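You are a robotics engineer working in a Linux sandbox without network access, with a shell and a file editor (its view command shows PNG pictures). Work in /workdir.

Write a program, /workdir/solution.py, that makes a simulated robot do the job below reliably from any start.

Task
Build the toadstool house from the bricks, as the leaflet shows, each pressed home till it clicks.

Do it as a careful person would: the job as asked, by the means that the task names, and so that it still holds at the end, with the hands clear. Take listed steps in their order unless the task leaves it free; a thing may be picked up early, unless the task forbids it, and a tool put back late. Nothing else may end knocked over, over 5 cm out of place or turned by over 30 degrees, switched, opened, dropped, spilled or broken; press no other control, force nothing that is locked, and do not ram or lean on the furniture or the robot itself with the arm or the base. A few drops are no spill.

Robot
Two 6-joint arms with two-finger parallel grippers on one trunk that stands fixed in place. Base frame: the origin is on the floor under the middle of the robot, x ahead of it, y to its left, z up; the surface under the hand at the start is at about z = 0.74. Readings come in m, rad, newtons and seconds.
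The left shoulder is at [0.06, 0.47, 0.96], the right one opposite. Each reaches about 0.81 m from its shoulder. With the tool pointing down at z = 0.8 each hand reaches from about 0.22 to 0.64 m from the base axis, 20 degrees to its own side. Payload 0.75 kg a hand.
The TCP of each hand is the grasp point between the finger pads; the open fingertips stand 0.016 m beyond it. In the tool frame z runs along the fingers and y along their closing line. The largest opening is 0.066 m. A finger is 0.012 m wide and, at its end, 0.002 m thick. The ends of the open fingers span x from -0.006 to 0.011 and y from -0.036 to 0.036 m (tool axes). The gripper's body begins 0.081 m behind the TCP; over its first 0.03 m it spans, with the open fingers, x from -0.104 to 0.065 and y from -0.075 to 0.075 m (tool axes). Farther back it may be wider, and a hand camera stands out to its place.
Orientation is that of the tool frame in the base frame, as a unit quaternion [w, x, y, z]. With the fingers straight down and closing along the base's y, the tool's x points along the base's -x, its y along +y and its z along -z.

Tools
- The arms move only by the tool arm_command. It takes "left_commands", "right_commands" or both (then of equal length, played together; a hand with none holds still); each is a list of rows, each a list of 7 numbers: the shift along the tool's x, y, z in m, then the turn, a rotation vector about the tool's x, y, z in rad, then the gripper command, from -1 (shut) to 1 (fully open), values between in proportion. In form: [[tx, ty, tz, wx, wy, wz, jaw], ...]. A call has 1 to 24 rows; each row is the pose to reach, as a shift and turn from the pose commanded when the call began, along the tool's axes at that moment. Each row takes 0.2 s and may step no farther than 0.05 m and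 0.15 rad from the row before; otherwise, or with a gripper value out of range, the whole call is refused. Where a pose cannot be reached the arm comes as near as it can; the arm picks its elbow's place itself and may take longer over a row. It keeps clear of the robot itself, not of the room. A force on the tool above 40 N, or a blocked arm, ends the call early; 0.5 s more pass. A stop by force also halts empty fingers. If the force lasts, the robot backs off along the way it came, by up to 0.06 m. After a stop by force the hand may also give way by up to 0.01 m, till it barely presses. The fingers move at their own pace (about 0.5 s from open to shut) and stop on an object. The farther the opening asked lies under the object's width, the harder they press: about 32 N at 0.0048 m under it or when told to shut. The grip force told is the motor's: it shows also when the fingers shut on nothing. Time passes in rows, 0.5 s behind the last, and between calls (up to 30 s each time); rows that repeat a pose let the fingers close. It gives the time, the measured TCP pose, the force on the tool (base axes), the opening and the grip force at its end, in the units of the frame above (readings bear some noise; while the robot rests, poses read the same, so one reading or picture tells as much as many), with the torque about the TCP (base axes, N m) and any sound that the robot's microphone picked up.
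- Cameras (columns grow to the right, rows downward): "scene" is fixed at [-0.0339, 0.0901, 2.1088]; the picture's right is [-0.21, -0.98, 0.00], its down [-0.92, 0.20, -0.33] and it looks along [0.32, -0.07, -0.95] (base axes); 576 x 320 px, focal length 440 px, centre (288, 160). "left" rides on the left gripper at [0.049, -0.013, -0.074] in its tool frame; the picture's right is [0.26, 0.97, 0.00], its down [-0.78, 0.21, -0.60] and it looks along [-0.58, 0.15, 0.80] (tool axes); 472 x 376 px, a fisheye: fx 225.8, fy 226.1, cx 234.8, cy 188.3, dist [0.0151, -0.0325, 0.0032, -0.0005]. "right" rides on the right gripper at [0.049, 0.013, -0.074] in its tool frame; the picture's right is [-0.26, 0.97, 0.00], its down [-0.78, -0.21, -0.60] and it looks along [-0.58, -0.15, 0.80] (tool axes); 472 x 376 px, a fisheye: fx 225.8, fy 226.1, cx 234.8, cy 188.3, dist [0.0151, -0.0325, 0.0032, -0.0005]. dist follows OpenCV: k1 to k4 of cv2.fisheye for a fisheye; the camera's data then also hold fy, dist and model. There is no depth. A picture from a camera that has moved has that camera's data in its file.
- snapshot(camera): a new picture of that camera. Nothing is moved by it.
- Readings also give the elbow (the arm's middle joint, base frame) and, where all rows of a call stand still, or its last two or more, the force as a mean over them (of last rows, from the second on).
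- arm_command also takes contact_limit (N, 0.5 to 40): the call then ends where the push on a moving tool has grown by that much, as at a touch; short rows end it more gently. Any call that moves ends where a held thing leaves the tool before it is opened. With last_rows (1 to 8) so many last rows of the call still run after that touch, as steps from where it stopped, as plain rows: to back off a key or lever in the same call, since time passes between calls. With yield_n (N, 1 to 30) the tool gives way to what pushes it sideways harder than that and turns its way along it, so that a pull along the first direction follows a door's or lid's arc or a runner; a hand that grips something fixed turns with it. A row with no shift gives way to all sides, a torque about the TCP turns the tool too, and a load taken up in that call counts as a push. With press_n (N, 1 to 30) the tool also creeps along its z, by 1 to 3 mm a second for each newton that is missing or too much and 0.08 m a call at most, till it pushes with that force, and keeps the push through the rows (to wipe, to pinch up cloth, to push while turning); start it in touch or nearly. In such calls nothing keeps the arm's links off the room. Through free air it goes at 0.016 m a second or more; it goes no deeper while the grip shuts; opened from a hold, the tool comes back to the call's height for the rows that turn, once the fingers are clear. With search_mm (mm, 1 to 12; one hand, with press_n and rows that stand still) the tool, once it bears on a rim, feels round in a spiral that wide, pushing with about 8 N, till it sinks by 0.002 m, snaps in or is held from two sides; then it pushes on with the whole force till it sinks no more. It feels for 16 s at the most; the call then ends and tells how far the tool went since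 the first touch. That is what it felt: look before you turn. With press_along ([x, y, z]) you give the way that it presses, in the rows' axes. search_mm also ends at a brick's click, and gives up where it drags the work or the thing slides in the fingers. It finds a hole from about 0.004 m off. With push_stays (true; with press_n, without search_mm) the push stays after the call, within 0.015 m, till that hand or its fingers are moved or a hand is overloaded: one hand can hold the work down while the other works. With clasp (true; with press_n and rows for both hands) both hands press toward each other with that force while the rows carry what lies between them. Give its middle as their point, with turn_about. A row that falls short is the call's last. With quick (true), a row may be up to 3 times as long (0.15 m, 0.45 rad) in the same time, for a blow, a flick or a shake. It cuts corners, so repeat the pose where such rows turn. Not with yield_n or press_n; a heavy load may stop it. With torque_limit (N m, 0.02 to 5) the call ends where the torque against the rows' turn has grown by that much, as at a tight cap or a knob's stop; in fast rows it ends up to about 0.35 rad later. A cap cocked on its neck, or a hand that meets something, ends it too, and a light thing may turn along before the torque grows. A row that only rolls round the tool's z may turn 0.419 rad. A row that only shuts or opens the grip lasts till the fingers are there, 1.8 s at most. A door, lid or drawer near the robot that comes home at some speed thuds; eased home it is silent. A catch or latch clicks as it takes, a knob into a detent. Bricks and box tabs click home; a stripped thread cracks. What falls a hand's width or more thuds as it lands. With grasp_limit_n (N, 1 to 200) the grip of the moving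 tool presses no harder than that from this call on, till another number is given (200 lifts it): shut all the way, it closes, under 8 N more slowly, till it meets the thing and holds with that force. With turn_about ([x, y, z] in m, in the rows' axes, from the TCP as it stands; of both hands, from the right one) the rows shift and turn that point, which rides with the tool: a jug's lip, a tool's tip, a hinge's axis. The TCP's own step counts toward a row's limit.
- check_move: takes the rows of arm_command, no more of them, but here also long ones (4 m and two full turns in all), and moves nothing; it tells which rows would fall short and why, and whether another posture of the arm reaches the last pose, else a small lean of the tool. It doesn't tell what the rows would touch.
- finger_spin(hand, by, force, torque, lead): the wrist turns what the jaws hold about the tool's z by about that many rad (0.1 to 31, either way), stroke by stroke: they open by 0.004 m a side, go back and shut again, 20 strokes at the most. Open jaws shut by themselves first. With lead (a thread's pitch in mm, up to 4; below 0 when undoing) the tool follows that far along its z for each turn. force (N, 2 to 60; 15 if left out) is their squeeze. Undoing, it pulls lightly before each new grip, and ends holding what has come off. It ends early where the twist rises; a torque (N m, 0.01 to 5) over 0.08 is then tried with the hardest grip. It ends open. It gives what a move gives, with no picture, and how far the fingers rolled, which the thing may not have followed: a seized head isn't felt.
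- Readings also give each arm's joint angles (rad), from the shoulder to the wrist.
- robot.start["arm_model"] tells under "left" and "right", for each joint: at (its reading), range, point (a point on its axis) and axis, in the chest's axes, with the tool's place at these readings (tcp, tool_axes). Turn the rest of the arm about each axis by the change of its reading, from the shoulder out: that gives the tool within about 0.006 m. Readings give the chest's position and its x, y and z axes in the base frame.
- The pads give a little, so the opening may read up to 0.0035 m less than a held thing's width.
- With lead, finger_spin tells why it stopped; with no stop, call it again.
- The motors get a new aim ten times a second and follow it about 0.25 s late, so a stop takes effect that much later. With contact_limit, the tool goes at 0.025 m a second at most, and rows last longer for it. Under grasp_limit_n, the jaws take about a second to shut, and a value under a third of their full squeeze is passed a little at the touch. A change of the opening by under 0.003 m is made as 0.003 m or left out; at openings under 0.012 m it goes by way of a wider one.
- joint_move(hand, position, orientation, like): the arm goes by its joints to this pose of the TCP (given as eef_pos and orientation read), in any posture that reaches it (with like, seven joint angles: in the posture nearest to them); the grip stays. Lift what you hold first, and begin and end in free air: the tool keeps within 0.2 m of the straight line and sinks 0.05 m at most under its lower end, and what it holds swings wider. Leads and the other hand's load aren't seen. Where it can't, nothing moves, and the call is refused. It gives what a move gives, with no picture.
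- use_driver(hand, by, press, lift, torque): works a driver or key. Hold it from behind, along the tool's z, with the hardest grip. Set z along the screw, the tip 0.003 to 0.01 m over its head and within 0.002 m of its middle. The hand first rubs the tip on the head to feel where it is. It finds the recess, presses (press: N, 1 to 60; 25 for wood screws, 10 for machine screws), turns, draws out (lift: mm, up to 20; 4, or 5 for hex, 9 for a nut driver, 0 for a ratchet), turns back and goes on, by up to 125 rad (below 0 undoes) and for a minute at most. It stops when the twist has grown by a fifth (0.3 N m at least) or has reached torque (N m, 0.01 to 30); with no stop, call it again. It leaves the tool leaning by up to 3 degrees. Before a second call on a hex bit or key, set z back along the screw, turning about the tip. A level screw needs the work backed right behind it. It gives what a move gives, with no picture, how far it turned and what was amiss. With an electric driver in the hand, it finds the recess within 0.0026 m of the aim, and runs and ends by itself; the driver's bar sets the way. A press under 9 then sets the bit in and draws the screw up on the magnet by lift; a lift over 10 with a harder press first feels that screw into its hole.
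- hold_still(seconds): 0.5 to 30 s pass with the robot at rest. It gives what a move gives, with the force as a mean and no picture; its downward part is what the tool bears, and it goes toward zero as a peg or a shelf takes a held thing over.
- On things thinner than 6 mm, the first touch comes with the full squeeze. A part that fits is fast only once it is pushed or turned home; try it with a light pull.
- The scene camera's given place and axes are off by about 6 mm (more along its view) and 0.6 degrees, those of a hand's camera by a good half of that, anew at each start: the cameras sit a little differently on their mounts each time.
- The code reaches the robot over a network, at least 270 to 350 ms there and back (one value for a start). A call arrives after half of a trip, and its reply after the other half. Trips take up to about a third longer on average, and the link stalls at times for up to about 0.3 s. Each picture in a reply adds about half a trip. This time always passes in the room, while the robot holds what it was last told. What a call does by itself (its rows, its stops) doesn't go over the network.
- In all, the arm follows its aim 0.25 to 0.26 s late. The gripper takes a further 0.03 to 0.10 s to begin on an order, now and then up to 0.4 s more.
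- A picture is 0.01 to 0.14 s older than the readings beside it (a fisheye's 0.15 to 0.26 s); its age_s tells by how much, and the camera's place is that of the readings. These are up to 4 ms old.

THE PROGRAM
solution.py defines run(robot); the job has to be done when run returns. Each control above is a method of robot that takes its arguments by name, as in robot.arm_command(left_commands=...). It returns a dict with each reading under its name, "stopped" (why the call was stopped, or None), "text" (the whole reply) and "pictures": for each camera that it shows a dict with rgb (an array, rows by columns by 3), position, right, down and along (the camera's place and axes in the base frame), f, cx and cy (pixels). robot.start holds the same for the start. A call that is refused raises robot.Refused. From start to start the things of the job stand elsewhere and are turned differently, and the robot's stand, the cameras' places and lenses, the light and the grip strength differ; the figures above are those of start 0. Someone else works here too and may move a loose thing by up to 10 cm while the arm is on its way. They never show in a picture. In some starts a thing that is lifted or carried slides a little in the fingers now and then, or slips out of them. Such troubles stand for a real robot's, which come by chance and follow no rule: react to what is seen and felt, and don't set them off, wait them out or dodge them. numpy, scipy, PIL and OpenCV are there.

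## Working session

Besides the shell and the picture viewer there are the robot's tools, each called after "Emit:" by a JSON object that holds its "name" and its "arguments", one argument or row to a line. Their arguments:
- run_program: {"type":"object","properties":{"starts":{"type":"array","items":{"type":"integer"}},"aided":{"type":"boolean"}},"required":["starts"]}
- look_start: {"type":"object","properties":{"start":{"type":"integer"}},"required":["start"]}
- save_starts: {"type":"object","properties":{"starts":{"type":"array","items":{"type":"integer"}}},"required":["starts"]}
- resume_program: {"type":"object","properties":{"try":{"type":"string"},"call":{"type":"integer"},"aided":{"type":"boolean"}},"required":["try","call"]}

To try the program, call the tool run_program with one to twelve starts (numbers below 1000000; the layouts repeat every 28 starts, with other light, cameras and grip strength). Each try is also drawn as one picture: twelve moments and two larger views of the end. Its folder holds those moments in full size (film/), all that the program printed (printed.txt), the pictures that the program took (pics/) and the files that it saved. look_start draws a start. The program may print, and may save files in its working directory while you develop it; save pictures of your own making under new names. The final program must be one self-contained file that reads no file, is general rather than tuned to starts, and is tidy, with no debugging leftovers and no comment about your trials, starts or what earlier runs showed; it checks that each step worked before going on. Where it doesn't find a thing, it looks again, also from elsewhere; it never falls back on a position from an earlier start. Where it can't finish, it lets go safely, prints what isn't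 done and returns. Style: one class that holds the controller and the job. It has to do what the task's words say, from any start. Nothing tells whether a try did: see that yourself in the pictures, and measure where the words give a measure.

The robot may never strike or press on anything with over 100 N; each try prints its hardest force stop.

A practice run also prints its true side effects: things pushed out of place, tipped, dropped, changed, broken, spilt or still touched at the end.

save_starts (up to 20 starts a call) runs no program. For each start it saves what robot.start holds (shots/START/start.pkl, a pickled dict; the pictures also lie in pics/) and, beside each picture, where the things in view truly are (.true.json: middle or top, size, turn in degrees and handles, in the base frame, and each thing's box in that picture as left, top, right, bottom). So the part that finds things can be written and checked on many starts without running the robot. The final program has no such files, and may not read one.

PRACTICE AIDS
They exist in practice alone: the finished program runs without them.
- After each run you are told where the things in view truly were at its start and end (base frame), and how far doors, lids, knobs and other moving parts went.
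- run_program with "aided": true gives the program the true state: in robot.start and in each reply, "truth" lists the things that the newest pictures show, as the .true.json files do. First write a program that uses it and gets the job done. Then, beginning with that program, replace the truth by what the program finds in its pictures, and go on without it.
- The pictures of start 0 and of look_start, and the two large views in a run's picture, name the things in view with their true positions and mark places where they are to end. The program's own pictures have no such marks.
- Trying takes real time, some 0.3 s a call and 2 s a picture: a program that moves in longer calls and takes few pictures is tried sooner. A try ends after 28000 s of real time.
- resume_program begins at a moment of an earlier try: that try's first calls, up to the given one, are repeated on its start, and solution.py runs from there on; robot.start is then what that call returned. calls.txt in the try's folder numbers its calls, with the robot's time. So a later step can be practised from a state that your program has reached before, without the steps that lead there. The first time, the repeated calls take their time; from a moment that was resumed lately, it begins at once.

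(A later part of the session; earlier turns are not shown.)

```bash
cd /workdir; cat src/l_job*; cat dev/main.py dev/dbg.py dev/mk.sh dev/ed.py
```

```text
    def bricks(self):
        return [thing for thing in self.things if thing is not self.house]

    def steps_left(self):
        return STEPS[len(self.house.parts) - 1:]

    def missing(self):
        """The parts that are still to be built in and whose place isn't known."""
        wanted = list(self.steps_left())
        for brick in self.bricks():
            matches = [index for index, step in enumerate(wanted) if alike(step, brick.parts[0]) and brick.sure]
            wanted = [step for index, step in enumerate(wanted) if index not in matches[:1]]
        return wanted + ([] if self.knows(self.house) else [BASE])

    def scene(self):
        """The fixed camera's view with both arms parked, shifted so that it agrees with the map."""
        for hand in SIDE:
            self.park(hand)
        view = make_view(self.picture("scene"))
        coloured = [thing for thing in self.things if thing.parts[0].colour != "white"]
        if len(coloured) > 2:
            moves = grid(span(0.04, 0.002), span(0.04, 0.002), [0])
            score = sum(colour_score(view, colour_samples(view, thing.parts[:1], self.where(thing), []), self.where(thing), moves)
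                        for thing in coloured)
            view.pose = shift(*-moves[score.argmax()]) @ view.pose
        leaflet = find_leaflet(view)
        if leaflet is None and self.leaflet is None:
            raise RuntimeError("the leaflet isn't in sight")
        if leaflet is not None and len(self.house.parts) == 1:
            self.leaflet, self.ground = leaflet, ground_with(leaflet)
        return view

    def survey(self, near=None):
        """Looks for missing things: where the fixed camera shows something of their colour, then all over."""
        hints = self.unexplained(self.scene(), 9)
        raster = grid(np.arange(0.3, 0.8, 0.11), np.arange(-0.5, 0.6, 0.17), [TABLE])
        raster = [point for point in raster if lookup(self.ground, cell_of(point)) < TABLE + 0.05]
        hints += [Record(colour=None, place=point) for point in raster]
        place, looks = (0.45, 0, TABLE) if near is None else near, {}
        while self.missing():
            colours = {step.colour for step in self.missing()}
            unsure = [brick for brick in self.bricks() if not brick.sure and looks.get(brick.slots[0], 0) < 2]
            hints = [hint for hint in hints if hint.colour is None or hint.colour in colours]
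            if unsure and not any(hint.colour for hint in hints):
                count = looks[unsure[0].slots[0]] = looks.get(unsure[0].slots[0], 0) + 1
                self.scan(self.look_at(self.where(unsure[0])[:3, 3], 0.07, swing=0.8 * (count - 1)), unsure[0])
            elif hints:
                hint = min(hints, key=lambda h: norm(h.place - place) + 0.5 * (h.place[1] * place[1] < 0) + 3 * (h.colour is None)
                           - (h.colour == "green") + 2 * (min(reach_to(hand, h.place) for hand in SIDE) > 0.78 or abs(h.place[1]) > 0.56))
                place, view = hint.place, self.look_at(hint.place)
                self.scan(view)
                hints = [h for h in hints if h is not hint and not (
                    norm(h.place - view.pose[:3, 3]) < NEAR - 0.03 and share_shown(view, [STEPS[5]], on_table(h.place, 0)) > 0.95)]
            else:
                break
        self.unfound = len(self.missing())
        self.spread += [point for kind, frame in self.solids() for point in apply(frame, SHAPES[kind].corners)[:, :2]]
        dbg('MAP', [(t.parts[0].colour[0] + t.parts[0].kind, (self.where(t)[:2, 3] * 1e3).round().astype(int).tolist()) for t in self.things], 'missing', [(p.colour, p.kind) for p in self.missing()])

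    def table(self):
        """The cells that surely lie on the table: those among the things that have been seen on it."""
        cells = np.zeros(self.ground.shape, np.uint8)
        cv2.fillConvexPoly(cells, cv2.convexHull(cell_of(np.array(self.spread)).round().astype(np.int32)), 1)
        return (cells > 0) & (self.ground < TABLE + 0.001)

    # ------------------------------------------------------------ handling

    def park(self, hand):
        if norm(self.tool(hand)[:3, 3] - PARKED[hand][:3, 3]) > 0.06:
            self.travel(hand, PARKED[hand], WIDE)

    def width(self, hand):
        return self.reading[hand + "_gripper_width"]

    def holds(self, hand):
        return self.width(hand) > 0.02

    def pick(self, hand, brick, before, after):
        """Takes the brick with this grasp, unless a look from near by shows that things have changed."""
        kind, expected = brick.parts[0].kind, self.where(brick)
        self.travel(hand, expected @ before @ shift(z=-0.04), WIDE)
        self.scan(self.look(hand), brick)
        change, tool = gap(self.where(brick), expected), self.where(brick) @ before
        if not self.knows(brick) or brick.parts[0].kind != kind or norm(change[:2]) > 0.015 or abs(change[5]) > 0.3:
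            return False
        opening = opening_for(hand, tool, self.heights(0.003, brick), not np.allclose(before, after))
        if not opening:
            return False
        self.move(hand, tool @ shift(z=-0.025), opening=opening)
        self.move(hand, tool, pace=0.012)
        for _ in range(2):
            error = gap(self.tool(hand), tool)
            dbg('pick', kind, opening, error * U)
            if norm(error[:2]) > 0.003 or abs(error[2]) > 0.25 * apply(before, TIP)[2] + 0.0005:
                self.move(hand, tool, pace=0.012)
        self.loosen(brick, 0.01)
        self.grip(hand, brick, self.where(brick), after)
        dbg('gripped', self.width(hand) * 1e3)
        if self.width(hand) > 2 * PITCH + 0.0015:
            brick.held = inverse(self.tool(hand)) @ self.where(brick)
        self.move(hand, shift(z=0.03) @ self.tool(hand), pace=0.015)
        return True

    def grip(self, hand, brick, frame, grasp):
        """Shuts the fingers on the brick that stands at the frame; their pads centre it and square it up."""
        found = inverse(self.tool(hand)) @ frame
        tilt = np.arctan2(found[0, 2], found[2, 2]) - np.arctan2(grasp[2, 0], grasp[2, 2])
        brick.held, brick.sighted = pose(rot_y(tilt) @ grasp[:3, :3].T, found[:3, 3] * (1, 0, 1)), False
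        self.send(hand, [self.arms[hand].aim], 0)
        if not self.holds(hand):
            raise RuntimeError("the fingers shut on nothing")
        self.forget(brick)
        self.arms[hand].load = brick

    def let_go(self, hand):
        """Opens just enough to rise past the bricks beside this one, then wider."""
        opening = max(0.0345, self.width(hand) + 0.003)
        self.rest(hand)
        self.arms[hand].load = None
        self.rest(hand, opening)
        tool = self.tool(hand)
        self.move(hand, shift(z=0.006) @ tool, pace=0.006)
        self.move(hand, shift(z=0.012) @ tool @ shift(z=-0.03), pace=0.012, opening=opening + 0.0075)

    def put_down(self, hand, spot):
        brick = self.arms[hand].load
        self.travel(hand, shift(z=0.012) @ spot @ inverse(brick.held))
        self.move(hand, spot @ inverse(brick.held), pace=0.008, push=1.5)
        self.put(brick, self.tool(hand) @ brick.held, 0.003)
        self.let_go(hand)
        self.things.append(brick)

    def direct_grasp(self, kind, frame, step, heights):
        """A grasp with which the building hand can take a brick from here straight to its step, or None."""
        grasps = twins(kind, np.eye(4)) @ building_grasp(self.hand, self.site, step)[0]
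        grasps = sorted(grasps, key=lambda grasp: np.abs(joints_for(self.hand, frame @ grasp)[[3, 5]]).sum())
        openings = [opening_for(self.hand, frame @ grasp, heights) for grasp in grasps]
        return grasps[np.argmax(openings)] if max(openings) else None

    def carries_after(self, brick, spot, heights):
        """How often a brick at this spot must yet be set down before it can be built in."""
        kind = brick.parts[0].kind
        step = next((step for step in self.steps_left() if alike(step, brick.parts[0])), None)
        if step is None or self.direct_grasp(kind, spot, step, heights) is not None:
            return 0
        for count, hand in enumerate(sorted(SIDE, key=lambda name: name != self.hand), 1):
            if any(ways_to_take(hand, kind, spot, heights)):
                return count
        return np.inf

    def best_spot(self, hand, brick, grasp, reserved):
        """The cost and frame of the best free place where the hand can set the brick down for the building hand."""
        shape, lean = SHAPES[brick.parts[0].kind], np.hypot(*grasp[:2, 2])
        heights, later = self.heights(0.004, brick), height_map(self.ground, self.solids(brick) + reserved, 0.004)
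        room = cv2.distanceTransform((later < TABLE + 0.001).astype(np.uint8), cv2.DIST_L2, 3)[::6, ::6] * CELL
        inside = cv2.erode(self.table().astype(np.uint8), np.ones((11, 11), np.uint8))[::6, ::6] > 0
        good = inside & (room > PITCH + 0.012) & (np.abs(reach_to(hand, CELLS[::6, ::6]) - 0.44 - 0.2 * lean) < 0.14)
        places, room = CELLS[::6, ::6][good], room[good] - norm(shape.half)
        costs = (10 * (np.abs(reach_to(self.hand, places) - 0.43) - 0.11).clip(0) + 15 * (0.035 - room).clip(0)
                 + 15 * (0.15 - norm(places - self.site[:2, 3], axis=1)).clip(0)
                 + 0.5 * norm(places - self.where(brick)[:2, 3], axis=1))
        best = (np.inf, None)
        for _ in range(min(30, len(costs))):
            cost, place = costs.min(), places[costs.argmin()]
            costs[norm(places - place, axis=1) < 0.02] = np.inf
            for swing in (0, 0.5, -0.5, 1.0, -1.0, 1.5):
                spot = on_table(place, heading_to(hand, place) + swing + np.pi - yaw_of(grasp))
                if (cost + 0.1 * abs(swing) < best[0] and lookup(later, cell_of(apply(spot, shape.ring))).max() < TABLE + 0.001
                        and opening_for(hand, spot @ grasp, heights) > 0.04):
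                    total = cost + 0.1 * abs(swing) + 1.2 * self.carries_after(brick, spot, later)
                    best = min(best, (total, spot), key=lambda entry: entry[0])
        return best

    def bring(self, brick, reserved=()):
        """Moves a brick toward a free place near the building hand; one that can't be gripped is slid first."""
        plans, heights = [], self.heights(0.004, brick)
        for hand in SIDE:
            grasps = list(ways_to_take(hand, brick.parts[0].kind, self.where(brick), heights))
            grasps.sort(key=lambda grasp: (-grasp.risk, -abs(joints_for(hand, self.where(brick) @ grasp.before)[5])))
            for grasp in {grasp.lean: grasp for grasp in grasps}.values():
                cost, spot = self.best_spot(hand, brick, grasp.after, list(reserved))
                plans.append((cost + 0.6 * grasp.lean + grasp.risk + 0.1 * (hand != self.hand), hand, grasp, spot))
        cost, hand, grasp, spot = min(plans, key=lambda plan: plan[0], default=(np.inf,) * 4)
        dbg('BRING', brick.parts[0].colour, brick.parts[0].kind, self.where(brick)[:2, 3] * 1e3, *([hand, grasp.lean, round(grasp.risk, 2), spot[:2, 3] * 1e3, round(cost, 2)] if cost < 99 else ['drag']))
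        if cost == np.inf:
            self.drag(brick)
        elif self.pick(hand, brick, grasp.before, grasp.after):
            self.put_down(hand, spot)

    def ways_to_slide(self, hand, thing, goal):
        """The opening, and the tool in the thing's frame along the way, by which the fingertips can slide it to the goal."""
        frames, heights, kind = between(self.where(thing), goal, 5), self.heights(0.004, thing), thing.parts[0].kind
        maps = [np.maximum(heights, height_map(self.ground, house_solids(frame, thing.parts[1:]), 0.004)) for frame in frames]
        heading, back = heading_to(hand, frames[2][:3, 3]) - yaw_of(frames[2]), (inverse(goal) @ frames[0])[:2, 3]
        for pair in stud_pairs(kind, heading, 0.4 * SHAPES[kind].height * back / (norm(back) + 0.001)):
            touches = []
            for frame, heights in zip(frames, maps):
                touches.append(touch_on(hand, frame, pair, np.arange(0, 0.9, 0.0625), heights))
                if touches[-1] is None:
                    break
            else:
                yield Record(opening=pair.opening, touches=np.array(touches))

    def slide(self, hand, thing, goal, way):
        """Rests the fingertips on the thing and draws it over the table to the goal."""
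        expected = self.where(thing)
        self.travel(hand, expected @ way.touches[0] @ shift(z=-0.06), WIDE)
        self.scan(self.look(hand), thing)
        change = gap(self.where(thing), expected)
        if self.knows(thing) and norm(change[:2]) < 0.012 and abs(change[5]) < 0.2:
            tools = shift(z=-0.002) @ np.array(between(self.where(thing), goal, len(way.touches))) @ way.touches
            self.move(hand, shift(z=0.017) @ tools[0], opening=way.opening)
            self.move(hand, tools[0], pace=0.008, push=5)
            dbg('touch', way.opening, gap(self.tool(hand), tools[0]) * U, self.reading[hand + '_wrist_force'])
            self.move(hand, *tools[1:], pace=0.01, push=5)
            dbg('slid', gap(self.tool(hand), tools[-1]) * U, self.reading[hand + '_wrist_force'])
            self.put(thing, self.tool(hand) @ inverse(way.touches[-1]), 0.012)
            self.move(hand, shift(z=0.03) @ self.tool(hand), pace=0.015)
            self.scan(self.look_at(self.where(thing)[:3, 3], 0.13, hand), thing)
            dbg('after', gap(self.where(thing), goal) * U)

    def drag(self, brick):
        """Slides a brick that no hand can grip to the nearest place where one can."""
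        start, shape, heights = self.where(brick), SHAPES[brick.parts[0].kind], self.heights(0.004, brick)
        hand, plans = min(SIDE, key=lambda name: reach_to(name, start[:3, 3])), []
        body, table = shape.edges[::4, :3], self.table()
        for length, angle in grid(np.arange(0.03, 0.16, 0.02), np.arange(0, 6.2, np.pi / 8)):
            goal = shift(length * np.cos(angle), length * np.sin(angle)) @ start
            bumps = sum(lookup(heights, cell_of(apply(frame, body))).max() > TABLE + 0.001 for frame in between(start, goal, 7)[1:])
            if lookup(table, cell_of(goal[:3, 3])):
                plans.append((bumps + 5 * length + 25 * max(reach_to(hand, goal[:3, 3]), 0.57), goal))
        for _, goal in sorted(plans, key=lambda plan: plan[0])[:12]:
            for way in self.ways_to_slide(hand, brick, goal):
                dbg('DRAG', hand, start[:2, 3] * 1e3, goal[:2, 3] * 1e3, np.arccos(-way.touches[0][2, 2] * 0.99999))
                return self.slide(hand, brick, goal, way)
        raise RuntimeError(f"the {brick.parts[0].colour} {brick.parts[0].kind} can't be reached")

    # ------------------------------------------------------------ the job

    def in_the_way(self, site):
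        """The bricks that the base plate would meet on its way to the site."""
        places = np.array([self.where(brick)[:3, 3] for brick in self.bricks()]).reshape(-1, 3)
< truncated lines 244-313 >
... fit.pose, True
        self.loosen(self.house, 0.001)
        return self.track(view, self.house)

    def expect_house(self, seen):
        if not seen:
            self.forget(self.house)
            raise RuntimeError("the house isn't where it was")

    def slot(self, step, height=0.0, aside=0.0):
        return self.where(self.house) @ step.pose @ shift(aside, 0, height)

    def height(self, hand, held, step):
        """How far the frame that rides with the tool is above the step's slot."""
        return (self.tool(hand) @ held)[2, 3] - self.slot(step)[2, 3]

    def push_home(self, hand, held, step, hardest):
        """Comes down and presses ever harder till the frame held clicks into the slot; gives up where it stays up or slips."""
        self.clicked, push = False, 7
        self.loosen(self.house, 0.003)
        try:
            self.lower(hand, self.height(hand, held, step) - 0.0035, push)
            start = self.joints(hand)
            while True:
                dbg('TRY' if push == 7 else 'press', round(push), gap(inverse(self.slot(step)) @ self.tool(hand) @ held, np.eye(4)) * U * 10, self.reading[hand + '_wrist_force'])
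                height = self.height(hand, held, step)
                more = min(6, hardest - push, FORCE_LIMIT - norm(self.reading[hand + "_wrist_force"]))
                self.clicked &= height < 0.0015
                if self.clicked or more < 1.5 or height < -0.0018 or (height > 0.0035 and push > 18):
                    break
                push += more
                self.press(hand, start, push)
        except RuntimeError as stop:
            print(f"While pressing: {stop}")
        self.rest(hand)
        return bool(self.clicked and self.height(hand, held, step) < 0.0022)

    def sits(self, hand, brick, step):
        """Whether the brick has taken hold of its studs: it is seen sunk onto them, or the house comes up with it."""
        if self.height(hand, brick.held, step) < 0.0033 and self.sight(hand, brick):
            dbg('sunk', gap(inverse(self.slot(step)) @ self.tool(hand) @ brick.held, np.eye(4)) * U * 10)
            if self.height(hand, brick.held, step) < 0.0031:
                return True
        touch = self.tool(hand)
        self.move(hand, shift(z=0.0085 - self.height(hand, brick.held, step)) @ touch, pace=0.006)
        if self.sight(hand, brick):
            return False
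        dbg('LIFTED')
        self.move(hand, touch, pace=0.004, push=4)
        return True

    def seen_home(self, hand, step):
        """Whether the hand's camera shows the step's brick down on its seat."""
        view = self.look(hand)
        self.loosen(self.house, 0.003)
        self.expect_house(self.track(view, self.house))
        others = house_solids(self.where(self.house), [p for p in self.house.parts if p is not step])
        fit = locate(view, [part(step.kind, step.colour)], [self.slot(step, height) for height in (0, 0.002, 0.004)],
                     [5e-5, 5e-5, 0.002, 0.001, 0.001, 0.001], others)
        dbg('seat', gap(fit.pose, self.slot(step)) * U, 'match %.2f col %.2f n %d' % (fit.match, fit.colour, fit.count))
        return bool(fit.match > 0.3 and gap(fit.pose, self.slot(step))[2] < 0.0015)

    def thumb(self, hand, step, along):
        """Presses on the brick's studs with the fingertips; tells whether it was heard, and felt, to be home."""
        lower = [p for p in self.house.parts if abs(p.pose[2, 3] - step.pose[2, 3]) > 0.001 and p is not step]
        heights = height_map(self.ground, self.solids(self.house) + house_solids(self.where(self.house), lower), 0.002)
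        point = (along * (SHAPES[step.kind].half[0] - PITCH), 0)
        ways = [(pair, touch) for heading, lean in step.ways for pair in stud_pairs(step.kind, heading, point)[:3]
                for touch in [touch_on(hand, self.slot(step), pair, [lean], heights)] if touch is not None]
        if not ways:
            return False, False
        pair, touch = min(ways, key=lambda way: way[0].cost + 0.3 * norm(
            (joints_for(hand, self.slot(step) @ way[1]) - self.joints(hand))[[3, 5]]))
        held = inverse(touch) @ shift(z=-0.001)
        self.travel(hand, self.slot(step, 0.035) @ touch, WIDE)
        self.expect_house(self.track(self.look(hand), self.house))
        self.move(hand, self.slot(step, 0.02) @ touch, opening=pair.opening)
        self.move(hand, self.slot(step, 0.008) @ touch, pace=0.008)
        self.settle(hand, held, self.slot(step, 0.002), 0.0007)
        dbg('THUMB', step.colour, step.kind, pair.place * 1e3, round(pair.heading, 2), round(pair.opening, 4))
        heard = self.push_home(hand, held, step, 40)
        felt = bool(self.height(hand, held, step) < 0.0015)
        dbg('thumbed', heard, self.height(hand, held, step) * 1e3)
        self.move(hand, self.slot(step, 0.015) @ touch, pace=0.012)
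        self.move(hand, self.slot(step, 0.035) @ touch, opening=WIDE)
        return heard, felt

    def make_sure(self, hand, step, heard):
        """Thumbs the brick till two of three tell that it is home: the click, the picture and the fingertips."""
        seen = self.seen_home(hand, step)
        for along in (0, 0.6, -0.6):
            if heard and seen:
                return True
            clicked, felt = self.thumb(hand, step, along)
            heard, seen = heard or clicked, self.seen_home(hand, step)
            if heard + seen + felt >= 2:
                return True
        return False

    def fit_on(self, hand, brick, step):
        """Sets the brick onto its studs and presses it home; one that doesn't go on is lifted and tried again."""
        reach = SHAPES[step.kind].half[0] + 0.001
        aside = 0.0025 * any(p.kind != "round" and abs(apart[2]) < 0.001 and norm(apart[:2]) < reach + SHAPES[p.kind].half[0]
                             for p in self.house.parts for apart in [gap(p.pose, step.pose)])
        self.travel(hand, self.slot(step, 0.032, aside) @ inverse(brick.held))
        self.expect_house(self.sight(hand, brick))
        way = [self.slot(step, 0.028, aside), self.slot(step, 0.012, aside), self.slot(step, 0.0075)]
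        self.move(hand, *way @ inverse(brick.held), pace=0.01)
        self.expect_house(self.sight(hand, brick))
        for attempt in range(12):
            if self.arms[hand].load:
                offset = pose(place=0.0005 * (attempt > 2) * rot_z(2.4 * attempt)[:, 0])
                self.settle(hand, brick.held, self.slot(step, 0.004) @ offset)
            else:
                dbg('AGAIN')
                grasp = building_grasp(hand, self.where(self.house), step)[0]
                self.move(hand, self.slot(step, 0.03) @ grasp, opening=0.042)
                self.move(hand, self.slot(step, 0.0035) @ grasp, pace=0.008)
                self.grip(hand, brick, self.slot(step, 0.0035), grasp)
            heard = self.push_home(hand, brick.held, step, 25 if step.pose[2, 3] < BRICK_H else 35)
            if heard or self.sits(hand, brick, step):
                self.house.parts = self.house.parts + [step]
                self.let_go(hand)
                if self.make_sure(hand, step, heard):
                    return
                self.house.parts = self.house.parts[:-1]
        raise RuntimeError("the brick doesn't go onto its studs")

    def find(self, wanted):
        """Looks again for all that has got lost, and makes sure of the base plate and the part wanted."""
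        def lacking():
            return not self.knows(self.house) or not any(alike(wanted, thing.parts[0]) for thing in self.things)

        if lacking() or len(self.missing()) > self.unfound:
            self.survey()
        if lacking():
            raise RuntimeError(f"the {wanted.colour} {wanted.kind} isn't found" if self.knows(self.house) else "the base plate isn't found")

    def add_brick(self, step):
        """Does one step of the leaflet."""
        for _ in range(12):
            self.find(step)
            if self.hand is None or not can_build(self.hand, self.where(self.house), self.steps_left(), self.ground, 0.02):
                self.scene()
                self.site_house()
                continue
            self.site = self.where(self.house)
            fitting = sorted((brick for brick in self.bricks() if alike(step, brick.parts[0])),
                             key=lambda brick: norm(gap(self.where(brick), self.site)[:2]) + reach_to(self.hand, self.where(brick)[:3, 3]).clip(0.57))
            grasps = [self.direct_grasp(step.kind, self.where(brick), step, self.heights(0.004, brick)) for brick in fitting]
            brick, grasp = next(((b, g) for b, g in zip(fitting, grasps) if g is not None), (fitting[0], None))
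            grown = height_map(self.ground, house_solids(self.site, self.house.parts + [step]), 0.008)
            trapped = [other for other in self.bricks() if other is not brick and not any(
                any(ways_to_take(hand, other.parts[0].kind, self.where(other), grown)) for hand in SIDE)]
            if trapped:
                self.bring(trapped[0], house_solids(self.site, STEPS))
            elif grasp is None:
                self.bring(brick)
            elif self.pick(self.hand, brick, grasp, grasp):
                wanted = inverse(building_grasp(self.hand, self.site, step)[0])
                brick.held = min(twins(step.kind, brick.held), key=lambda held: norm(gap(held, wanted)))
                return self.fit_on(self.hand, brick, step)
        raise RuntimeError("the brick can't be fetched")

    def firm_up(self):
        """Presses once more on all that is on top, after a brick has been heard to pop loose."""
        self.popped = False
        for step, along in ((STEPS[-3], 1), (STEPS[-3], -1), (STEPS[-2], 0), (STEPS[-1], 0)):
            self.find(BASE)
            self.thumb(self.hand, step, along)

    def recover(self):
        """Frees both hands after a mishap; a brick that is still held is set down."""
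        for hand, arm in self.arms.items():
            if arm.load and not self.holds(hand):
                arm.load = None
            if self.tool(hand)[2, 3] < TABLE + 0.2:
                self.rest(hand, None if arm.load else max(arm.opening, 0.042))
                self.move(hand, shift(z=0.035) @ self.tool(hand), pace=0.012)
            if arm.load:
                if not self.knows(self.house):
                    self.survey()
                spot = self.best_spot(hand, arm.load, inverse(arm.load.held), house_solids(self.where(self.house), STEPS))[1]
                self.put_down(hand, self.where(arm.load) if spot is None else spot)

    def prepare(self):
        """Finds how each hand's camera sits, by the fingertips against the brightest of three backgrounds."""
        for hand, arm in self.arms.items():
            picture, tool = self.robot.start["pictures"][hand], reading_pose(self.robot.start, hand)
            images = [picture["rgb"]]
            self.anchor(hand)
            for _ in range(2):
                self.move(hand, shift(-0.03, 0.075 * SIDE[hand]) @ self.tool(hand), opening=WIDE)
                images.append(self.picture(hand)["rgb"])
            arm.mount = camera_mount(dict(picture, rgb=np.max(images, 0)), tool)
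            dbg('mount', gap(arm.mount, inverse(tool) @ given_pose(picture)) * U)

    def attempt(self, *actions):
        """Does the actions in turn; tells whether that went without a mishap."""
        try:
            for action in actions:
                action()
        except (RuntimeError, ValueError) as mishap:
            print(f"With {len(self.house.parts) - 1} of {len(STEPS)} bricks built in: {mishap}")
            dbg('MISHAP', mishap, traceback.format_exc() if isinstance(mishap, ValueError) else '')
            return False
        return True

    def build(self):
        mishaps = 0
        while self.steps_left() and mishaps < 6:
            step = self.steps_left()[0]
            dbg('STEP', len(self.house.parts), step.colour, step.kind, self.reading['time_s'], ckpt(self))
            mishaps = 0 if self.attempt(*[self.recover] * bool(mishaps), lambda: self.add_brick(step)) else mishaps + 1
        dbg('FINAL', self.popped, ckpt(self), setattr(self, 'popped', True))
        for _ in range(3):
            if self.popped and not self.steps_left() and not self.attempt(self.firm_up):
                self.attempt(self.recover)
        self.attempt(self.recover)
        for hand in SIDE:
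            self.attempt(lambda: self.park(hand))
        print("Not built in: " + ", ".join(f"{s.colour} {s.kind}" for s in self.steps_left()) if self.steps_left() else "The house is built.")


def run(robot):
    b=Builder(Spy(robot)); b.robot.b=b
    try:
        if RESUME:
            NCALL[0]=RESUME[0]; vars(b).update(pickle.loads(zlib.decompress(base64.b64decode(RESUME[1]))))
        else:
            b.prepare()
        b.build()
    finally:
        pickle.dump(LOG,open('log.pkl','wb'))


import pickle,time,base64,zlib,traceback
np.set_printoptions(precision=1,suppress=True,linewidth=220)
U=np.array([1e3]*3+[57.3]*3); LOG=[]; TXT=open('trace.txt','w'); NCALL=[0]; RESUME=None
def dbg(*a): print('%d|'%NCALL[0],*a,file=TXT,flush=True)
def show(M): return str(M[:3,3]*1e3)+' '+str(np.degrees(turn_of(M)))
def ckpt(b):
    open('ck_%d.bin'%NCALL[0],'wb').write(zlib.compress(pickle.dumps({k:v for k,v in vars(b).items() if k not in('robot','reading')}))); return ''
class Spy:
    def __init__(s,r): s.r=r; s.b=None; s.start=r.start; s.Refused=r.Refused; s.truth=r.start.get('truth')
    def __getattr__(s,name):
        def f(**k):
            r=getattr(s.r,name)(**k); NCALL[0]+=1
            if name!='snapshot' and s.b: LOG.append((NCALL[0],{h:(r[h+'_joint angles'],r[h+'_eef_pos'],r[h+'_orientation'],r[h+'_wrist_force'],r[h+'_gripper_width'],None if s.b.arms[h].aim is None else list(s.b.arms[h].aim)) for h in SIDE}))
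            if r.get('truth'): s.truth=r['truth']
            if r['stopped'] or r.get('heard'): dbg('**',name,r['stopped'],r.get('heard'))
            return r
        return f
#!/bin/sh
# mk.sh [run_dir call]
cd /workdir && cat src/[a-z]_*.py dev/dbg.py dev/main.py > solution.py
if [ -n "$2" ]; then echo "RESUME=($2,'$(base64 -w0 runs/$1/ck_$2.bin)')" >> solution.py; fi
if [ -n "$3" ]; then cat $3 >> solution.py; fi
python -m py_compile solution.py && wc solution.py
def sub(f,a,b,n=1):
    f='/workdir/src/'+{'a':'a_geometry','b':'b_shapes','c':'c_vision','d':'d_arm','e':'e_room','f':'f_find','g':'g_plan','k':'k_control','l':'l_job'}[f]+'.py'
    s=open(f).read(); assert s.count(a)>=1,(f,a); assert n==0 or s.count(a)==n,(f,a,s.count(a)); open(f,'w').write(s.replace(a,b))
def cut(f,a,b,new):
    f='/workdir/src/'+{'a':'a_geometry','b':'b_shapes','c':'c_vision','d':'d_arm','e':'e_room','f':'f_find','g':'g_plan','k':'k_control','l':'l_job'}[f]+'.py'
    s=open(f).read(); assert s.count(a)==1,(f,a,s.count(a)); i=s.index(a); j=s.index(b,i+1) if b else len(s); open(f,'w').write(s[:i]+new+s[j:])
```

```bash
cd /workdir; sed -n 238,320p src/l_job.py; cat dev/tr.sh dev/tries.py dev/s1.py dev/lg.py dev/p1.py; ls runs
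```

```text
    # ------------------------------------------------------------ the job

    def in_the_way(self, site):
        """The bricks that the base plate would meet on its way to the site."""
        places = np.array([self.where(brick)[:3, 3] for brick in self.bricks()]).reshape(-1, 3)
        sizes = np.array([norm(SHAPES[brick.parts[0].kind].half) for brick in self.bricks()])
        gaps = [norm((np.abs(apply(inverse(frame), places)[:, :2]) - SHAPES["base"].half).clip(0), axis=1)
                for frame in between(self.where(self.house), site, 7)[1:]]
        return [brick for brick, near in zip(self.bricks(), np.min(gaps, 0) < sizes + 0.002) if near]

    def choose_site(self):
        """Chooses the building hand and the base plate's site so that the least has to be carried about."""
        table, here, steps = self.table(), self.where(self.house), self.steps_left()
        places = np.array([self.where(brick)[:2, 3] for brick in self.bricks()]).reshape(-1, 2)
        cells, options = CELLS[::10, ::10][table[::10, ::10]], []
        fronts = twins("base", here) if len(self.house.parts) == 1 else [here]
        for hand, other in (("left", "right"), ("right", "left")):
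            reaches = reach_to(hand, places)
            shared = cells[(reach_to(hand, cells) < 0.56) & (reach_to(other, cells) < 0.68)]
            sites = [on_table(cell, heading_to(hand, cell) - np.pi / 2 + swing)
                     for cell in cells[np.abs(reach_to(hand, cells) - 0.45) < 0.085] for swing in span(0.75, 0.25)]
            for site in sites + fronts:
                stays, place = any(site is front for front in fronts), site[:2, 3]
                swing = np.arccos(np.sin(heading_to(hand, place) - yaw_of(site)))
                if swing < 0.9 and (stays or lookup(table, cell_of(apply(site, SHAPES["base"].corners))).all()):
                    front = min(fronts, key=lambda frame: norm(gap(site, frame)))
                    handover = (norm(shared - place, axis=1) > 0.14).sum() > 3
                    cost = ((reaches > 0.57).sum() + (reaches > 0.68).sum() * (not handover)
                            + 0.3 * (norm(places - place, axis=1) < 0.12).sum() + 15 * max(reach_to(hand, place) - 0.49, 0)
                            + 5 * norm(place - here[:2, 3]) + 0.5 * abs(gap(site, front)[5]) + 2 * (not stays) + swing ** 2)
                    if not stays:
                        cost += 1.5 * len(self.in_the_way(site @ inverse(front) @ here))
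                    options.append((cost, hand, site, front, stays))
        for cost, hand, site, front, stays in sorted(options, key=lambda option: option[0]):
            if can_build(hand, site, steps, self.ground, 0.1 if stays else 0.19) and reach_to(hand, here[:3, 3]) < 0.72:
                self.hand, self.site = hand, site
                if front is not fronts[0]:
                    self.state[self.house.slots[2]] += np.pi
                dbg('SITE', hand, show(here), show(site), round(cost, 1), stays)
                return stays
        raise RuntimeError("there is no place to build")

    def site_house(self):
        """Slides the base plate to where one hand can do all the steps, with the bricks cleared from its way."""
        for attempt in range(8):
            if self.choose_site():
                return
            reserved = [("base", frame) for frame in between(self.where(self.house), self.site, 8)]
            for brick in self.in_the_way(self.site):
                if self.knows(brick):
                    self.bring(brick, reserved + house_solids(self.site, STEPS))
            ways = list(islice(self.ways_to_slide(self.hand, self.house, self.site), 1 + 2 * attempt))
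            if ways and self.knows(self.house) and not self.in_the_way(self.site):
                self.slide(self.hand, self.house, self.site, ways[-1])
            self.find(BASE)
            if can_build(self.hand, self.where(self.house), self.steps_left(), self.ground, 0.08):
                return
        raise RuntimeError("the base plate can't be brought within reach")

    def sight(self, hand, brick):
        """Sees how the brick sits in the fingers, and tells whether the house stands on the table where it was."""
        view, tool = self.look(hand), self.tool(hand)
        loose, guess = np.array([0.003, 0.001, 0.003, 0.02, 0.1, 0.02]), tool @ brick.held
        steady, shifted, tilted = (locate(view, brick.parts, [guess], loose * share, masked=False)
                                   for share in (0.015, (1, 1, 1, 0.1, 0.015, 0.5), 1))
        if max(shifted.match, tilted.match) < 0.55:
            guesses = [tool @ shift(x, 0, z) @ pose(rot_y(tilt)) @ brick.held
                       for x, z, tilt in grid(span(0.008, 0.004), span(0.008, 0.004), span(0.2, 0.2))]
            tilted = locate(view, brick.parts, guesses, loose, masked=False)
        fits = ((steady, 0.05 if brick.sighted else -1), (shifted, 0), (tilted, -0.07))
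        fit = max(fits, key=lambda entry: entry[0].match + entry[1])[0]
        dbg('held', gap(inverse(tool) @ fit.pose, brick.held) * U, 'match %.2f %.2f %.2f' % (steady.match, shifted.match, tilted.match), 'tilted by', gap(tilted.pose, fit.pose) * U)
        if fit.match < 0.35 or not self.holds(hand):
            raise RuntimeError("the brick isn't seen in the fingers")
        brick.held, brick.sighted = inverse(tool) @ fit.pose, True
        self.loosen(self.house, 0.001)
        return self.track(view, self.house)

    def expect_house(self, seen):
        if not seen:
            self.forget(self.house)
            raise RuntimeError("the house isn't where it was")
#!/bin/sh
# tr.sh run from to [exclude]
awk -F'|' -v a=$2 -v b=$3 '$1>=a && $1<=b' /workdir/runs/$1/trace.txt | grep -v "${4:-fuse\|settle\|examine\| pick }" | sed 's/stopped in row.*measured one/STOP/; s/arm_command //; s/  */ /g; s/\[ /[/g; s/\. / /g; s/\.\]/]/g' | cut -c1-${W:-150}
import sys,re,glob,numpy as np
def nums(s): return [np.array(m.replace(',',' ').split(),float) for m in re.findall(r'\[([-\d\., e]+)\]',s)]
rows=[]
for f in sorted(sum((glob.glob(f'runs/{p}*/trace.txt') for p in sys.argv[2:]),[])):
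    n=0;cur=None;out=[]
    for l in open(f):
        w=l.split()
        if w[1]=='STEP': step=' '.join(w[2:5]); n=0
        if w[1]=='held': n=0
        if w[1]=='settle': n+=1; last=nums(l)
        if w[1]=='TRY':
            cur=dict(run=f.split('/')[1],call=w[0],step=step,att=int(w[2]),n=n,last=last,e=nums(l)[0]/10,F=nums(l)[1][2],z=[],click=None); rows.append(cur)
        if w[1]=='press' and cur: cur['z'].append(round(nums(l)[0][2]/10,1))
        if w[1]=='**' and 'click' in l and cur and int(w[0][:-1])-int(cur['call'][:-1])<7 and cur['click'] is None: cur['click']=len(cur['z'])
np.set_printoptions(precision=1,suppress=True)
for r in rows:
    if sys.argv[1]=='all' or (sys.argv[1]=='bad' and r['click'] is None): print(r['run'][4:],r['call'],r['step'],r['att'],'n',r['n'],r['last'][0][:2],'->',r['e'],r['F'],r['z'],r['click'])
d=np.array([np.hypot(*r['e'][:2]) for r in rows]); ok=np.array([r['click'] is not None for r in rows])
for a,b in zip([0,.3,.5,.7,.9,1.2,1.6],[.3,.5,.7,.9,1.2,1.6,9]): m=(d>=a)&(d<b); print(a,b,m.sum(),ok[m].sum())
print('first try ok',np.mean([r['click'] is not None for r in rows if r['att']==0]).round(2),'settles',np.bincount([r['n'] for r in rows]))
import sys; sys.argv=['x']+sys.argv[1:]
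src=open('/workdir/dev/lg.py').read().split("if __name__")[0]; exec(src)
rows=[]
for run in sorted(sum((glob.glob(f'/workdir/runs/{p}*') for p in sys.argv[1:]),[])):
    run=run.split('/')[-1]
    if not os.path.exists(f'/workdir/runs/{run}/log.pkl'): continue
    L=load_log(run); T=open(f'/workdir/runs/{run}/trace.txt').read().split('\n')
    hand=[l.split()[2] for l in T if ' SITE ' in l][-1]; ns=sorted(L); exact=True
    ev={}
    for l in T:
        if not l: continue
        w=l.split()
        if not w[0][:-1].isdigit(): continue
        n=int(w[0][:-1])
        if w[1]=='**' and 'stopped' in l: exact=False
        if w[1]=='STEP': exact=True
        if w[1] in('settle','TRY','press'): ev.setdefault(n,[]).append((w[1],exact))
    for n,e in ev.items():
        if e[-1][0]=='settle' and e[-1][1] and n+1 in L:
            i=ns.index(n+1); a,b,p=L[ns[i-1]][hand],L[n+1][hand],L[ns[i-2]][hand]
            kind='lower' if ev.get(n+1,[('',)])[0][0]=='TRY' else 'trim'
            rows.append(Record(run=run,n=n,kind=kind,cmd=(b.aim-a.q)*1e3,dq=(b.q-a.q)*1e3,prev=(a.q-p.q)*1e3,lead0=(a.aim-a.q)*1e3,q=a.q,hand=hand,F0=a.F,F1=b.F))
pickle.dump(rows,open('/tmp/rows.pkl','wb'))
if __name__=='__main__':
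  for j in (3,4):
    print('joint',j+1)
    R=[r for r in rows if r.kind=='trim']; c=np.array([r.cmd[j] for r in R]); d=np.array([r.dq[j] for r in R])
    ed=[-40,-20,-15,-12,-10,-8,-6,-4,-2,-1,0,1,2,3,4,5,6,8,10,12,15,20,40]
    for a,b in zip(ed,ed[1:]):
        m=(c>=a)&(c<b)
        if m.sum()>3: print('%4d..%3d n=%3d'%(a,b,m.sum()),'dq pct',np.percentile(d[m],[5,25,50,75,95]),' rest',np.percentile((c-d)[m],[5,25,50,75,95]))
  R=[r for r in rows if r.kind=='lower']; print('lower dq',np.percentile([r.dq for r in R],[5,25,50,75,95],axis=0))
import sys,pickle,numpy as np
exec(open('/workdir/dev/lib.py').read())
def load_log(run):
    out={}
    for n,d in pickle.load(open(f'/workdir/runs/{run}/log.pkl','rb')):
        r={}
        for h in SIDE: r[h+'_joint angles'],r[h+'_eef_pos'],r[h+'_orientation'],r[h+'_wrist_force'],r[h+'_gripper_width']=d[h][:5]
        f=Record(reading=r); out[n]={h:Record(q=Builder.joints(f,h),aim=None if d[h][5] is None else np.array(d[h][5]),F=np.array(d[h][3]),w=d[h][4],p=np.array(d[h][1])) for h in SIDE}
    return out
if __name__=='__main__':
    L=load_log(sys.argv[1]); h=sys.argv[2]; last=None
    for n in range(int(sys.argv[3]),int(sys.argv[4])+1):
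        if n in L:
            r=L[n][h]; print(n,r.p*1e3,'dq',(r.q-(r.q if last is None else last))*1e3,'aim-q',(r.aim-r.q)*1e3,r.F,r.w); last=r.q
exec(open('dev/lib.py').read())
U=np.array([1e3]*3+[57.3]*3); ALL=pickle.load(open('dev/layouts.pkl','rb'))
def dbg(*a):
    if VERB: print(*a)
VERB=len(sys.argv)==2
class Dry(Builder):
    """Planner only: motions are teleports."""
    def survey(s,near=None): pass
    def missing(s): return []
    def scene(s): pass
    def pick(s,hand,brick,before,grasp): s.forget(brick); s.sk+=not np.allclose(before,grasp); brick.held=inverse(grasp); s.arms[hand].load=brick; return True
    def put_down(s,hand,spot): b=s.arms[hand].load; s.put(b,spot); s.things.append(b); s.arms[hand].load=None; s.n[0]+=1
    def slide(s,hand,thing,goal,way): s.n[1+(thing is s.house)]+=1; s.d+=(thing is s.house)*norm(gap(goal,s.where(thing))[:2]); s.put(thing,goal)
    def fit_on(s,hand,brick,step): s.house.parts=s.house.parts+[step]; s.arms[hand].load=None
    def let_go(s,hand): s.arms[hand].load=None
for st in map(int,sys.argv[1:]):
    start=pickle.load(open(f'shots/{st}/start.pkl','rb')); b=Dry(Record(start=start)); b.n=[0,0,0]; b.d=0; b.sk=0; t0=time.time()
    b.leaflet=find_leaflet(make_view(start['pictures']['scene'])); b.ground=ground_with(b.leaflet); T=list(ALL[st]); rng=np.random.default_rng(st)
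    for s_ in STEPS:
        if sum(t[:2]==(s_.colour,s_.kind) for t in T)<sum(alike(s_,x) for x in STEPS):
            while True:
                xy=np.array([t[2] for t in T]); p=xy[rng.integers(len(xy))]*0.5+xy[rng.integers(len(xy))]*0.5+rng.normal(0,0.02,2)
                if all(norm(p-t[2])>0.035+norm(SHAPES[t[1]].half) for t in T): break
            T.append((s_.colour,s_.kind,p,rng.uniform(0,6)))
    for c,k,xy,yaw in T:
        t=b.house if k=='base' else b.new_thing([part(k,c)],np.eye(4)); b.put(t,on_table(xy,yaw)); t.sure=True; b.things.append(t)
    b.spread+=[p for k,f in b.solids() for p in apply(f,SHAPES[k].corners)[:,:2]]
    try:
        for step in STEPS:
            for _ in range(3):
                if any(step is x for x in b.steps_left()): dbg('STEP',step.colour,step.kind); b.add_brick(step)
            if any(step is x for x in b.steps_left()): raise RuntimeError('loop '+step.kind)
        res='ok'
    except RuntimeError as e: res=str(e)
    print(st,res,b.hand,b.where(b.house)[:2,3]*1e3,'r %.2f'%reach_to(b.hand or 'left',b.where(b.house)[:3,3]),'relay/drag/slide',b.n,'skew',b.sk,'%.2f'%b.d,'t %.0f'%(time.time()-t0),flush=True)
003_start14
004_start0
005_start0
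006_start14
007_start16
008_start16
009_start16
010_start16
010_start19
010_start22
011_start22
013_start1
013_start11
013_start12
013_start18
013_start20
013_start24
013_start3
013_start7
014_start20
014_start3
015_start1
015_start11
015_start12
015_start20
015_start22
015_start24
015_start3
015_start7
016_start0
016_start11
016_start12
016_start18
016_start2
016_start21
016_start24
016_start26
016_start3
016_start7
```

```bash
cd /workdir; echo S18; W=190 dev/tr.sh 016_start18 590 625; echo S21;  W=190 dev/tr.sh 016_start21 648 690; echo S11; W=190 dev/tr.sh 016_start11 34 50 'examine\|settle'
```

```text
S18
594| THUMB white slope [-5 0 23.4] 0.0 0.0135
595| TRY 7 [-4.4 10 30.3 3 2.2 1.6] [-3.8, -3.2, 9.8]
596| press 13 [-2.2 11.7 30 3.8 1.1 1.9] [5.1, 4.0, 21.1]
597| press 19 [-0.5 10.9 30 4.1 -0.9 2.9] [4.5, 3.1, 27.4]
598| press 25 [-0.2 11 31.2 5 -1 2.9] [4.7, 4.8, 32.2]
599| press 28 [0.6 8.4 30.7 4.7 -1.5 3 ] [8.1, 5.5, 35.7]
600| thumbed False 3.090705400599081
603| seat [0 0 4.4 -0 -0 0 ] match 0.24 col 0.82 n 127
603| AGAIN
607| TRY 7 [-0.4 -10.6 27 0.6 -0 -2.7] [-6.1, -3.9, 9.2]
608| press 13 [1.1 -17.8 -11.7 -1.2 -0.2 -2.7] [3.5, 3.0, 16.0]
609| ** None click
609| press 19 [4.8 -15.4 -18.5 2.1 -1.2 -2.6] [7.3, 5.2, 27.5]
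614| seat [-0 -0 0.3 0 -0 -0 ] match 0.68 col 0.96 n 126
614| STEP 15 red flat 1122.7 
614| BRING red flat [636.8 136.5] left 0.68 0.45 [384 -44] 1.16
620| gripped 30.8
S21
655| gripped 30.4
659| held [-1 0.2 1.1 0 -0 -0.1] match 0.45 0.78 0.83 tilted by [0.1 -0 0.1 0.1 -0.5 -0.1]
659| MISHAP the house isn't where it was 
659| STEP 13 red slope 1093.7 
S11
35| fuse orange round [0 -0 -0.5 -0.1 -0.1 -0 ] chi 0.1 match 0.75 col 0.96 n 126
35| fuse red 2x2 [-1.2 -0.5 -2 0.6 -0.2 -0.5] chi 1.4 match 0.75 col 1.00 n 168
35| fuse red flat [1.7 -1.4 0.3 1 0.3 0.5] chi 2.3 match 0.54 col 1.00 n 258
35| MAP [('warch', [450, -278]), ('r2x4', [495, -162]), ('w2x2', [339, -304]), ('rslope', [420, -148]), ('w2x2', [302, -151]), ('oround', [395, 249]), ('rslope', [406, 440]), ('r2x4', [494, 
37| SITE left [517.2 28.7 740 ] [0 0 -6.9] [480 220 740] [-0 -0 -135.1] 12.9 False
37| BRING red flat [541.7 198.5] left 0.0 0.0 [372 340] 0.11
39| fuse red flat [-0 0 0.1 -0.3 -0.9 -0 ] chi 0.4 match 0.80 col 1.00 n 277
39| fuse orange round [-4 1.5 -0.1 -0.1 1.1 1.2] chi 1.7 match 0.66 col 0.98 n 113
41| pick flat 0.048 [-0 -0.6 1.4 0.1 0.2 0 ]
42| pick flat 0.048 [0.1 -0.6 1.3 0.1 0.1 -0 ]
44| MISHAP the fingers shut on nothing 
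44| STEP 1 white 2x2 85.2 
48| SITE left [516.9 28.6 740 ] [0 0 173.1] [480 220 740] [-0 -0 -135.1] 12.9 False
48| BRING red flat [541.7 199 ] left 0.0 0.0 [372 340] 0.11
50| untracked red flat [541.7 199 ] match 0.14 col 0.08 n 271
50| forget red flat
50| fuse orange round [-1.3 0.8 -0.8 0.2 0.5 0.9] chi 0.3 match 0.67 col 0.99 n 124
50| fuse red flat [-0 0 -1.2 0.6 -0.7 0 ] chi 0.6 match 0.59 col 1.00 n 271
```

```bash
cd /workdir; for s in 0 2 3 7 11 12 18 21 24 26; do echo "== $s"; grep -c . runs/016_start$s/trace.txt; grep 'MISHAP' runs/016_start$s/trace.txt | cut -c1-140; tail -1 runs/016_start$s/calls.txt | cut -c1-100; done
```

```text
== 0
611
717 1248.9 s arm_command
== 2
557
590| MISHAP the left arm was stopped: stopped in row 3 (left hand): the held thing left the tool; the commanded pose is now the measured one
647 1127.7 s arm_command
== 3
733
498| MISHAP the brick doesn't go onto its studs 
804 1360.5 s arm_command
== 7
632
710 1233.2 s arm_command
== 11
630
44| MISHAP the fingers shut on nothing 
693 1190.5 s arm_command
== 12
543
96| MISHAP the house isn't where it was 
639 1137.7 s arm_command
== 18
669
791 1439.0 s arm_command
== 21
777
659| MISHAP the house isn't where it was 
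932 1537.1 s arm_command
== 24
103
56| MISHAP the red slope can't be reached 
58| MISHAP the red slope can't be reached 
60| MISHAP the red slope can't be reached 
62| MISHAP the red slope can't be reached 
62| MISHAP the red slope can't be reached 
62| MISHAP the red slope can't be reached 
63 125.3 s arm_command
== 26
484
496| MISHAP the brick doesn't go onto its studs 
506| MISHAP the blue round can't be reached 
508| MISHAP the blue round can't be reached 
510| MISHAP the blue round can't be reached 
512| MISHAP the blue round can't be reached 
514| MISHAP the blue round can't be reached 
517 869.6 s arm_command
```

```bash
cd /workdir; W=190 dev/tr.sh 016_start11 50 62 'examine\|settle'; python dev/lg.py 016_start11 left 39 48; sed -n 40,48p runs/016_start11/calls.txt | cut -c1-150; echo S21; W=190 dev/tr.sh 016_start21 645 662 'examine'; echo S12; W=190 dev/tr.sh 016_start12 84 104 'examine'
```

```text
50| untracked red flat [541.7 199 ] match 0.14 col 0.08 n 271
50| forget red flat
50| fuse orange round [-1.3 0.8 -0.8 0.2 0.5 0.9] chi 0.3 match 0.67 col 0.99 n 124
50| fuse red flat [-0 0 -1.2 0.6 -0.7 0 ] chi 0.6 match 0.59 col 1.00 n 271
52| fuse green base [0.2 0.9 1.2 0.2 -0.1 0.1] chi 1.7 match 0.69 col 1.00 n 1127
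54| touch 0.05518882040742383 [-0.3 1.9 1.8 0.4 0.2 0 ] [-11.0, 10.4, 13.0]
55| slid [-1.1 -5.6 3.1 -0.6 -0.2 -0.3] [7.7, -7.0, 4.2]
58| fuse green base [10.8 0.1 0.3 0.1 0.3 -3.3] chi 1.1 match 0.67 col 1.00 n 1189
58| fuse red 2x2 [-0.6 -1.7 -3.5 0.3 0.1 -0.3] chi 1.6 match 0.71 col 1.00 n 173
58| fuse red 2x4 [0.6 1.4 -1.3 0.6 0.1 0.1] chi 0.7 match 0.65 col 1.00 n 287
58| fuse white slope [-0 0.1 -0.3 0.5 1.4 -0.1] chi 0.5 match 0.64 col 0.98 n 142
58| after [9.8 -5.9 0 0 0 -3.6]
60| fuse white 2x2 [0 -0 -0.1 -0.3 0.1 0 ] chi 0.0 match 0.79 col 0.78 n 157
60| fuse white 2x2 [0.1 1 0.1 -0.2 0.1 -0.4] chi 0.4 match 0.79 col 0.97 n 173
60| fuse red slope [-1.1 3.1 -2.5 -0.4 -0.8 -0.7] chi 1.5 match 0.68 col 1.00 n 135
62| pick 2x2 0.048 [-0.3 2.8 -4.5 0.6 0.3 -0 ]
40 [543.  192.9 777.5] dq [0. 0. 0. 0. 0. 0.] aim-q [ -0.8 -13.1  11.4   0.9 -11.4  -5.3] [ 2.8 -1.3  2.4] 0.0479
41 [542.9 192.6 755.6] dq [  0.1  37.5   4.1  -0.2 -42.5  -3. ] aim-q [  0.   -7.   10.4   1.3 -15.6  -2.6] [-2.4  1.9  7.5] 0.0476
42 [543.  192.6 755.5] dq [-0.4  0.   0.5  1.7 -1.6 -0.2] aim-q [  1.1 -14.8  10.   -0.4 -14.   -1.2] [ 4.7 -3.4  8.8] 0.0473
43 [543.  192.6 755.6] dq [-0.  -0.2  0.   0.   0.1  0. ] aim-q [  3.4 -15.5  10.   -1.6 -14.1   3.4] [ 1.8 -1.6  7.8] 0.0473
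44 [544.5 191.3 755.5] dq [  0.2  -2.    4.1  -2.  -14.    2.2] aim-q [  3.2 -13.6   5.8   0.4  -0.1   1.2] [ 3.9 -4.   4.3] 0.0
45 [544.3 193.3 758.4] dq [ 2.6 -5.5  0.9  0.2  9.   0.9] aim-q [ -2.8 -20.   -5.1   0.  -11.3  -1.6] [-7.9  4.9  0.8] 0.0418
46 [544.9 193.1 791.2] dq [ -0.1 -52.4 -14.3  -1.6  69.1   2.1] aim-q [ -1.5 -51.   -6.8   1.5   0.4  -3.2] [ 2.4 -1.7 -4.4] 0.0418
47 [306.6 477.2 999.1] dq [  506.4 -1280.3  1131.2     2.    140.9  1236.2] aim-q [  1.9 -25.5   3.    0.2   1.3   0.2] [ 6.9 -0.5  0.7] 0.0656
40 79.8 s arm_command
41 81.4 s arm_command
42 82.7 s arm_command
43 83.9 s arm_command
44 85.2 s arm_command
45 86.2 s arm_command
46 88.1 s arm_command
47 91.9 s arm_command
48 92.3 s snapshot
S21
652| fuse red slope [-1.4 0.1 -2.2 0.2 -0.3 -0.1] chi 2.6 match 0.88 col 1.00 n 144
652| fuse blue round [3 5.4 -1.2 0.8 -0.5 -0.5] chi 2.2 match 0.51 col 0.82 n 126
654| pick slope 0.048 [-1.2 1.6 -0.3 0.2 0.2 0.1]
654| pick slope 0.048 [-1.2 1.6 -0.3 0.2 0.2 0.1]
655| gripped 30.4
659| held [-1 0.2 1.1 0 -0 -0.1] match 0.45 0.78 0.83 tilted by [0.1 -0 0.1 0.1 -0.5 -0.1]
659| fuse green base [2.7 -2 4 -0.9 -1 -0 ] chi 55.7 match 0.69 col 0.96 n 999
659| MISHAP the house isn't where it was 
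659| STEP 13 red slope 1093.7 
S12
84| held [0.5 -0 -2.5 0 0 -0 ] match 0.34 0.85 0.83 tilted by [-0 -0.1 -0.1 -0.4 0.1 0.1]
84| fuse green base [-0.2 -0.1 0.5 -0.4 -0.2 0 ] chi 0.8 match 0.87 col 1.00 n 655
86| held [0 -0 0 0 0 -0] match 0.84 0.83 0.83 tilted by [0 -0.1 -0 -0.5 0 0 ]
86| fuse green base [-0.2 -0.2 0.3 -0 -0.1 -0 ] chi 0.4 match 0.85 col 0.99 n 561
86| settle [1.5 -1.3 0 -0.2 -0.3 -0.2] [0.3 2 0.2] [1.1 -5.9 -1.8 1.4 -3.5 -1.3]
87| settle [-0.8 0.2 -0 0.3 0.3 -0.2] [0.3 0.8 0.1] [-0.4 -11 -5.3 0.6 -1.6 -0.9]
88| settle [-0.9 0.1 0 0.3 0.3 -0.2] [0.4 0.8 0.2] [-0.3 -10.9 -4.3 0.2 5.6 -0.7]
89| settle [0.3 0.1 0 0.2 -0 -0.3] [0.2 0.2 0.2] [0.1 -11.3 -4.2 -1.7 2.7 -0.3]
90| TRY 7 [-2.1 -3.2 30.1 -3.4 2.5 3 ] [-3.8, 2.4, 8.4]
91| ** None click
91| press 13 [4 5.2 -2 -1.3 -0.5 1.1] [7.8, -6.3, 18.9]
96| untracked green base [465 148.6] match 0.10 col 0.44 n 806
96| MISHAP the house isn't where it was 
96| STEP 2 white 2x2 185.3 
102| fuse red 2x2 [0.8 1.3 -4.2 -1 -0.7 -0.3] chi 2.6 match 0.80 col 0.99 n 174
102| fuse yellow 2x2 [-0.3 1.4 -2.5 0.2 1 0.3] chi 0.7 match 0.80 col 0.93 n 173
102| fuse red 2x2 [1.6 0.3 -3.2 -0.2 0.4 0.2] chi 0.7 match 0.57 col 1.00 n 163
102| fuse blue round [-0.2 -1.4 -2.4 0.1 -0.3 -0.3] chi 0.2 match 0.62 col 1.00 n 127
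102| fuse green base [0 -0 -0.4 -0.4 -0 0 ] chi 0.5 match 0.73 col 0.99 n 1117
102| MAP [('gbase', [478, 127]), ('wslope', [374, 303]), ('r2x4', [379, -88]), ('bround', [407, 35]), ('r2x4', [493, -54]), ('w2x2', [348, -190]), ('rslope', [432, -337]), ('rslope', [506, -
102| BRING white 2x2 [347.9 -189.7] right 0.0 0.0 [348 -20] 0.48
```

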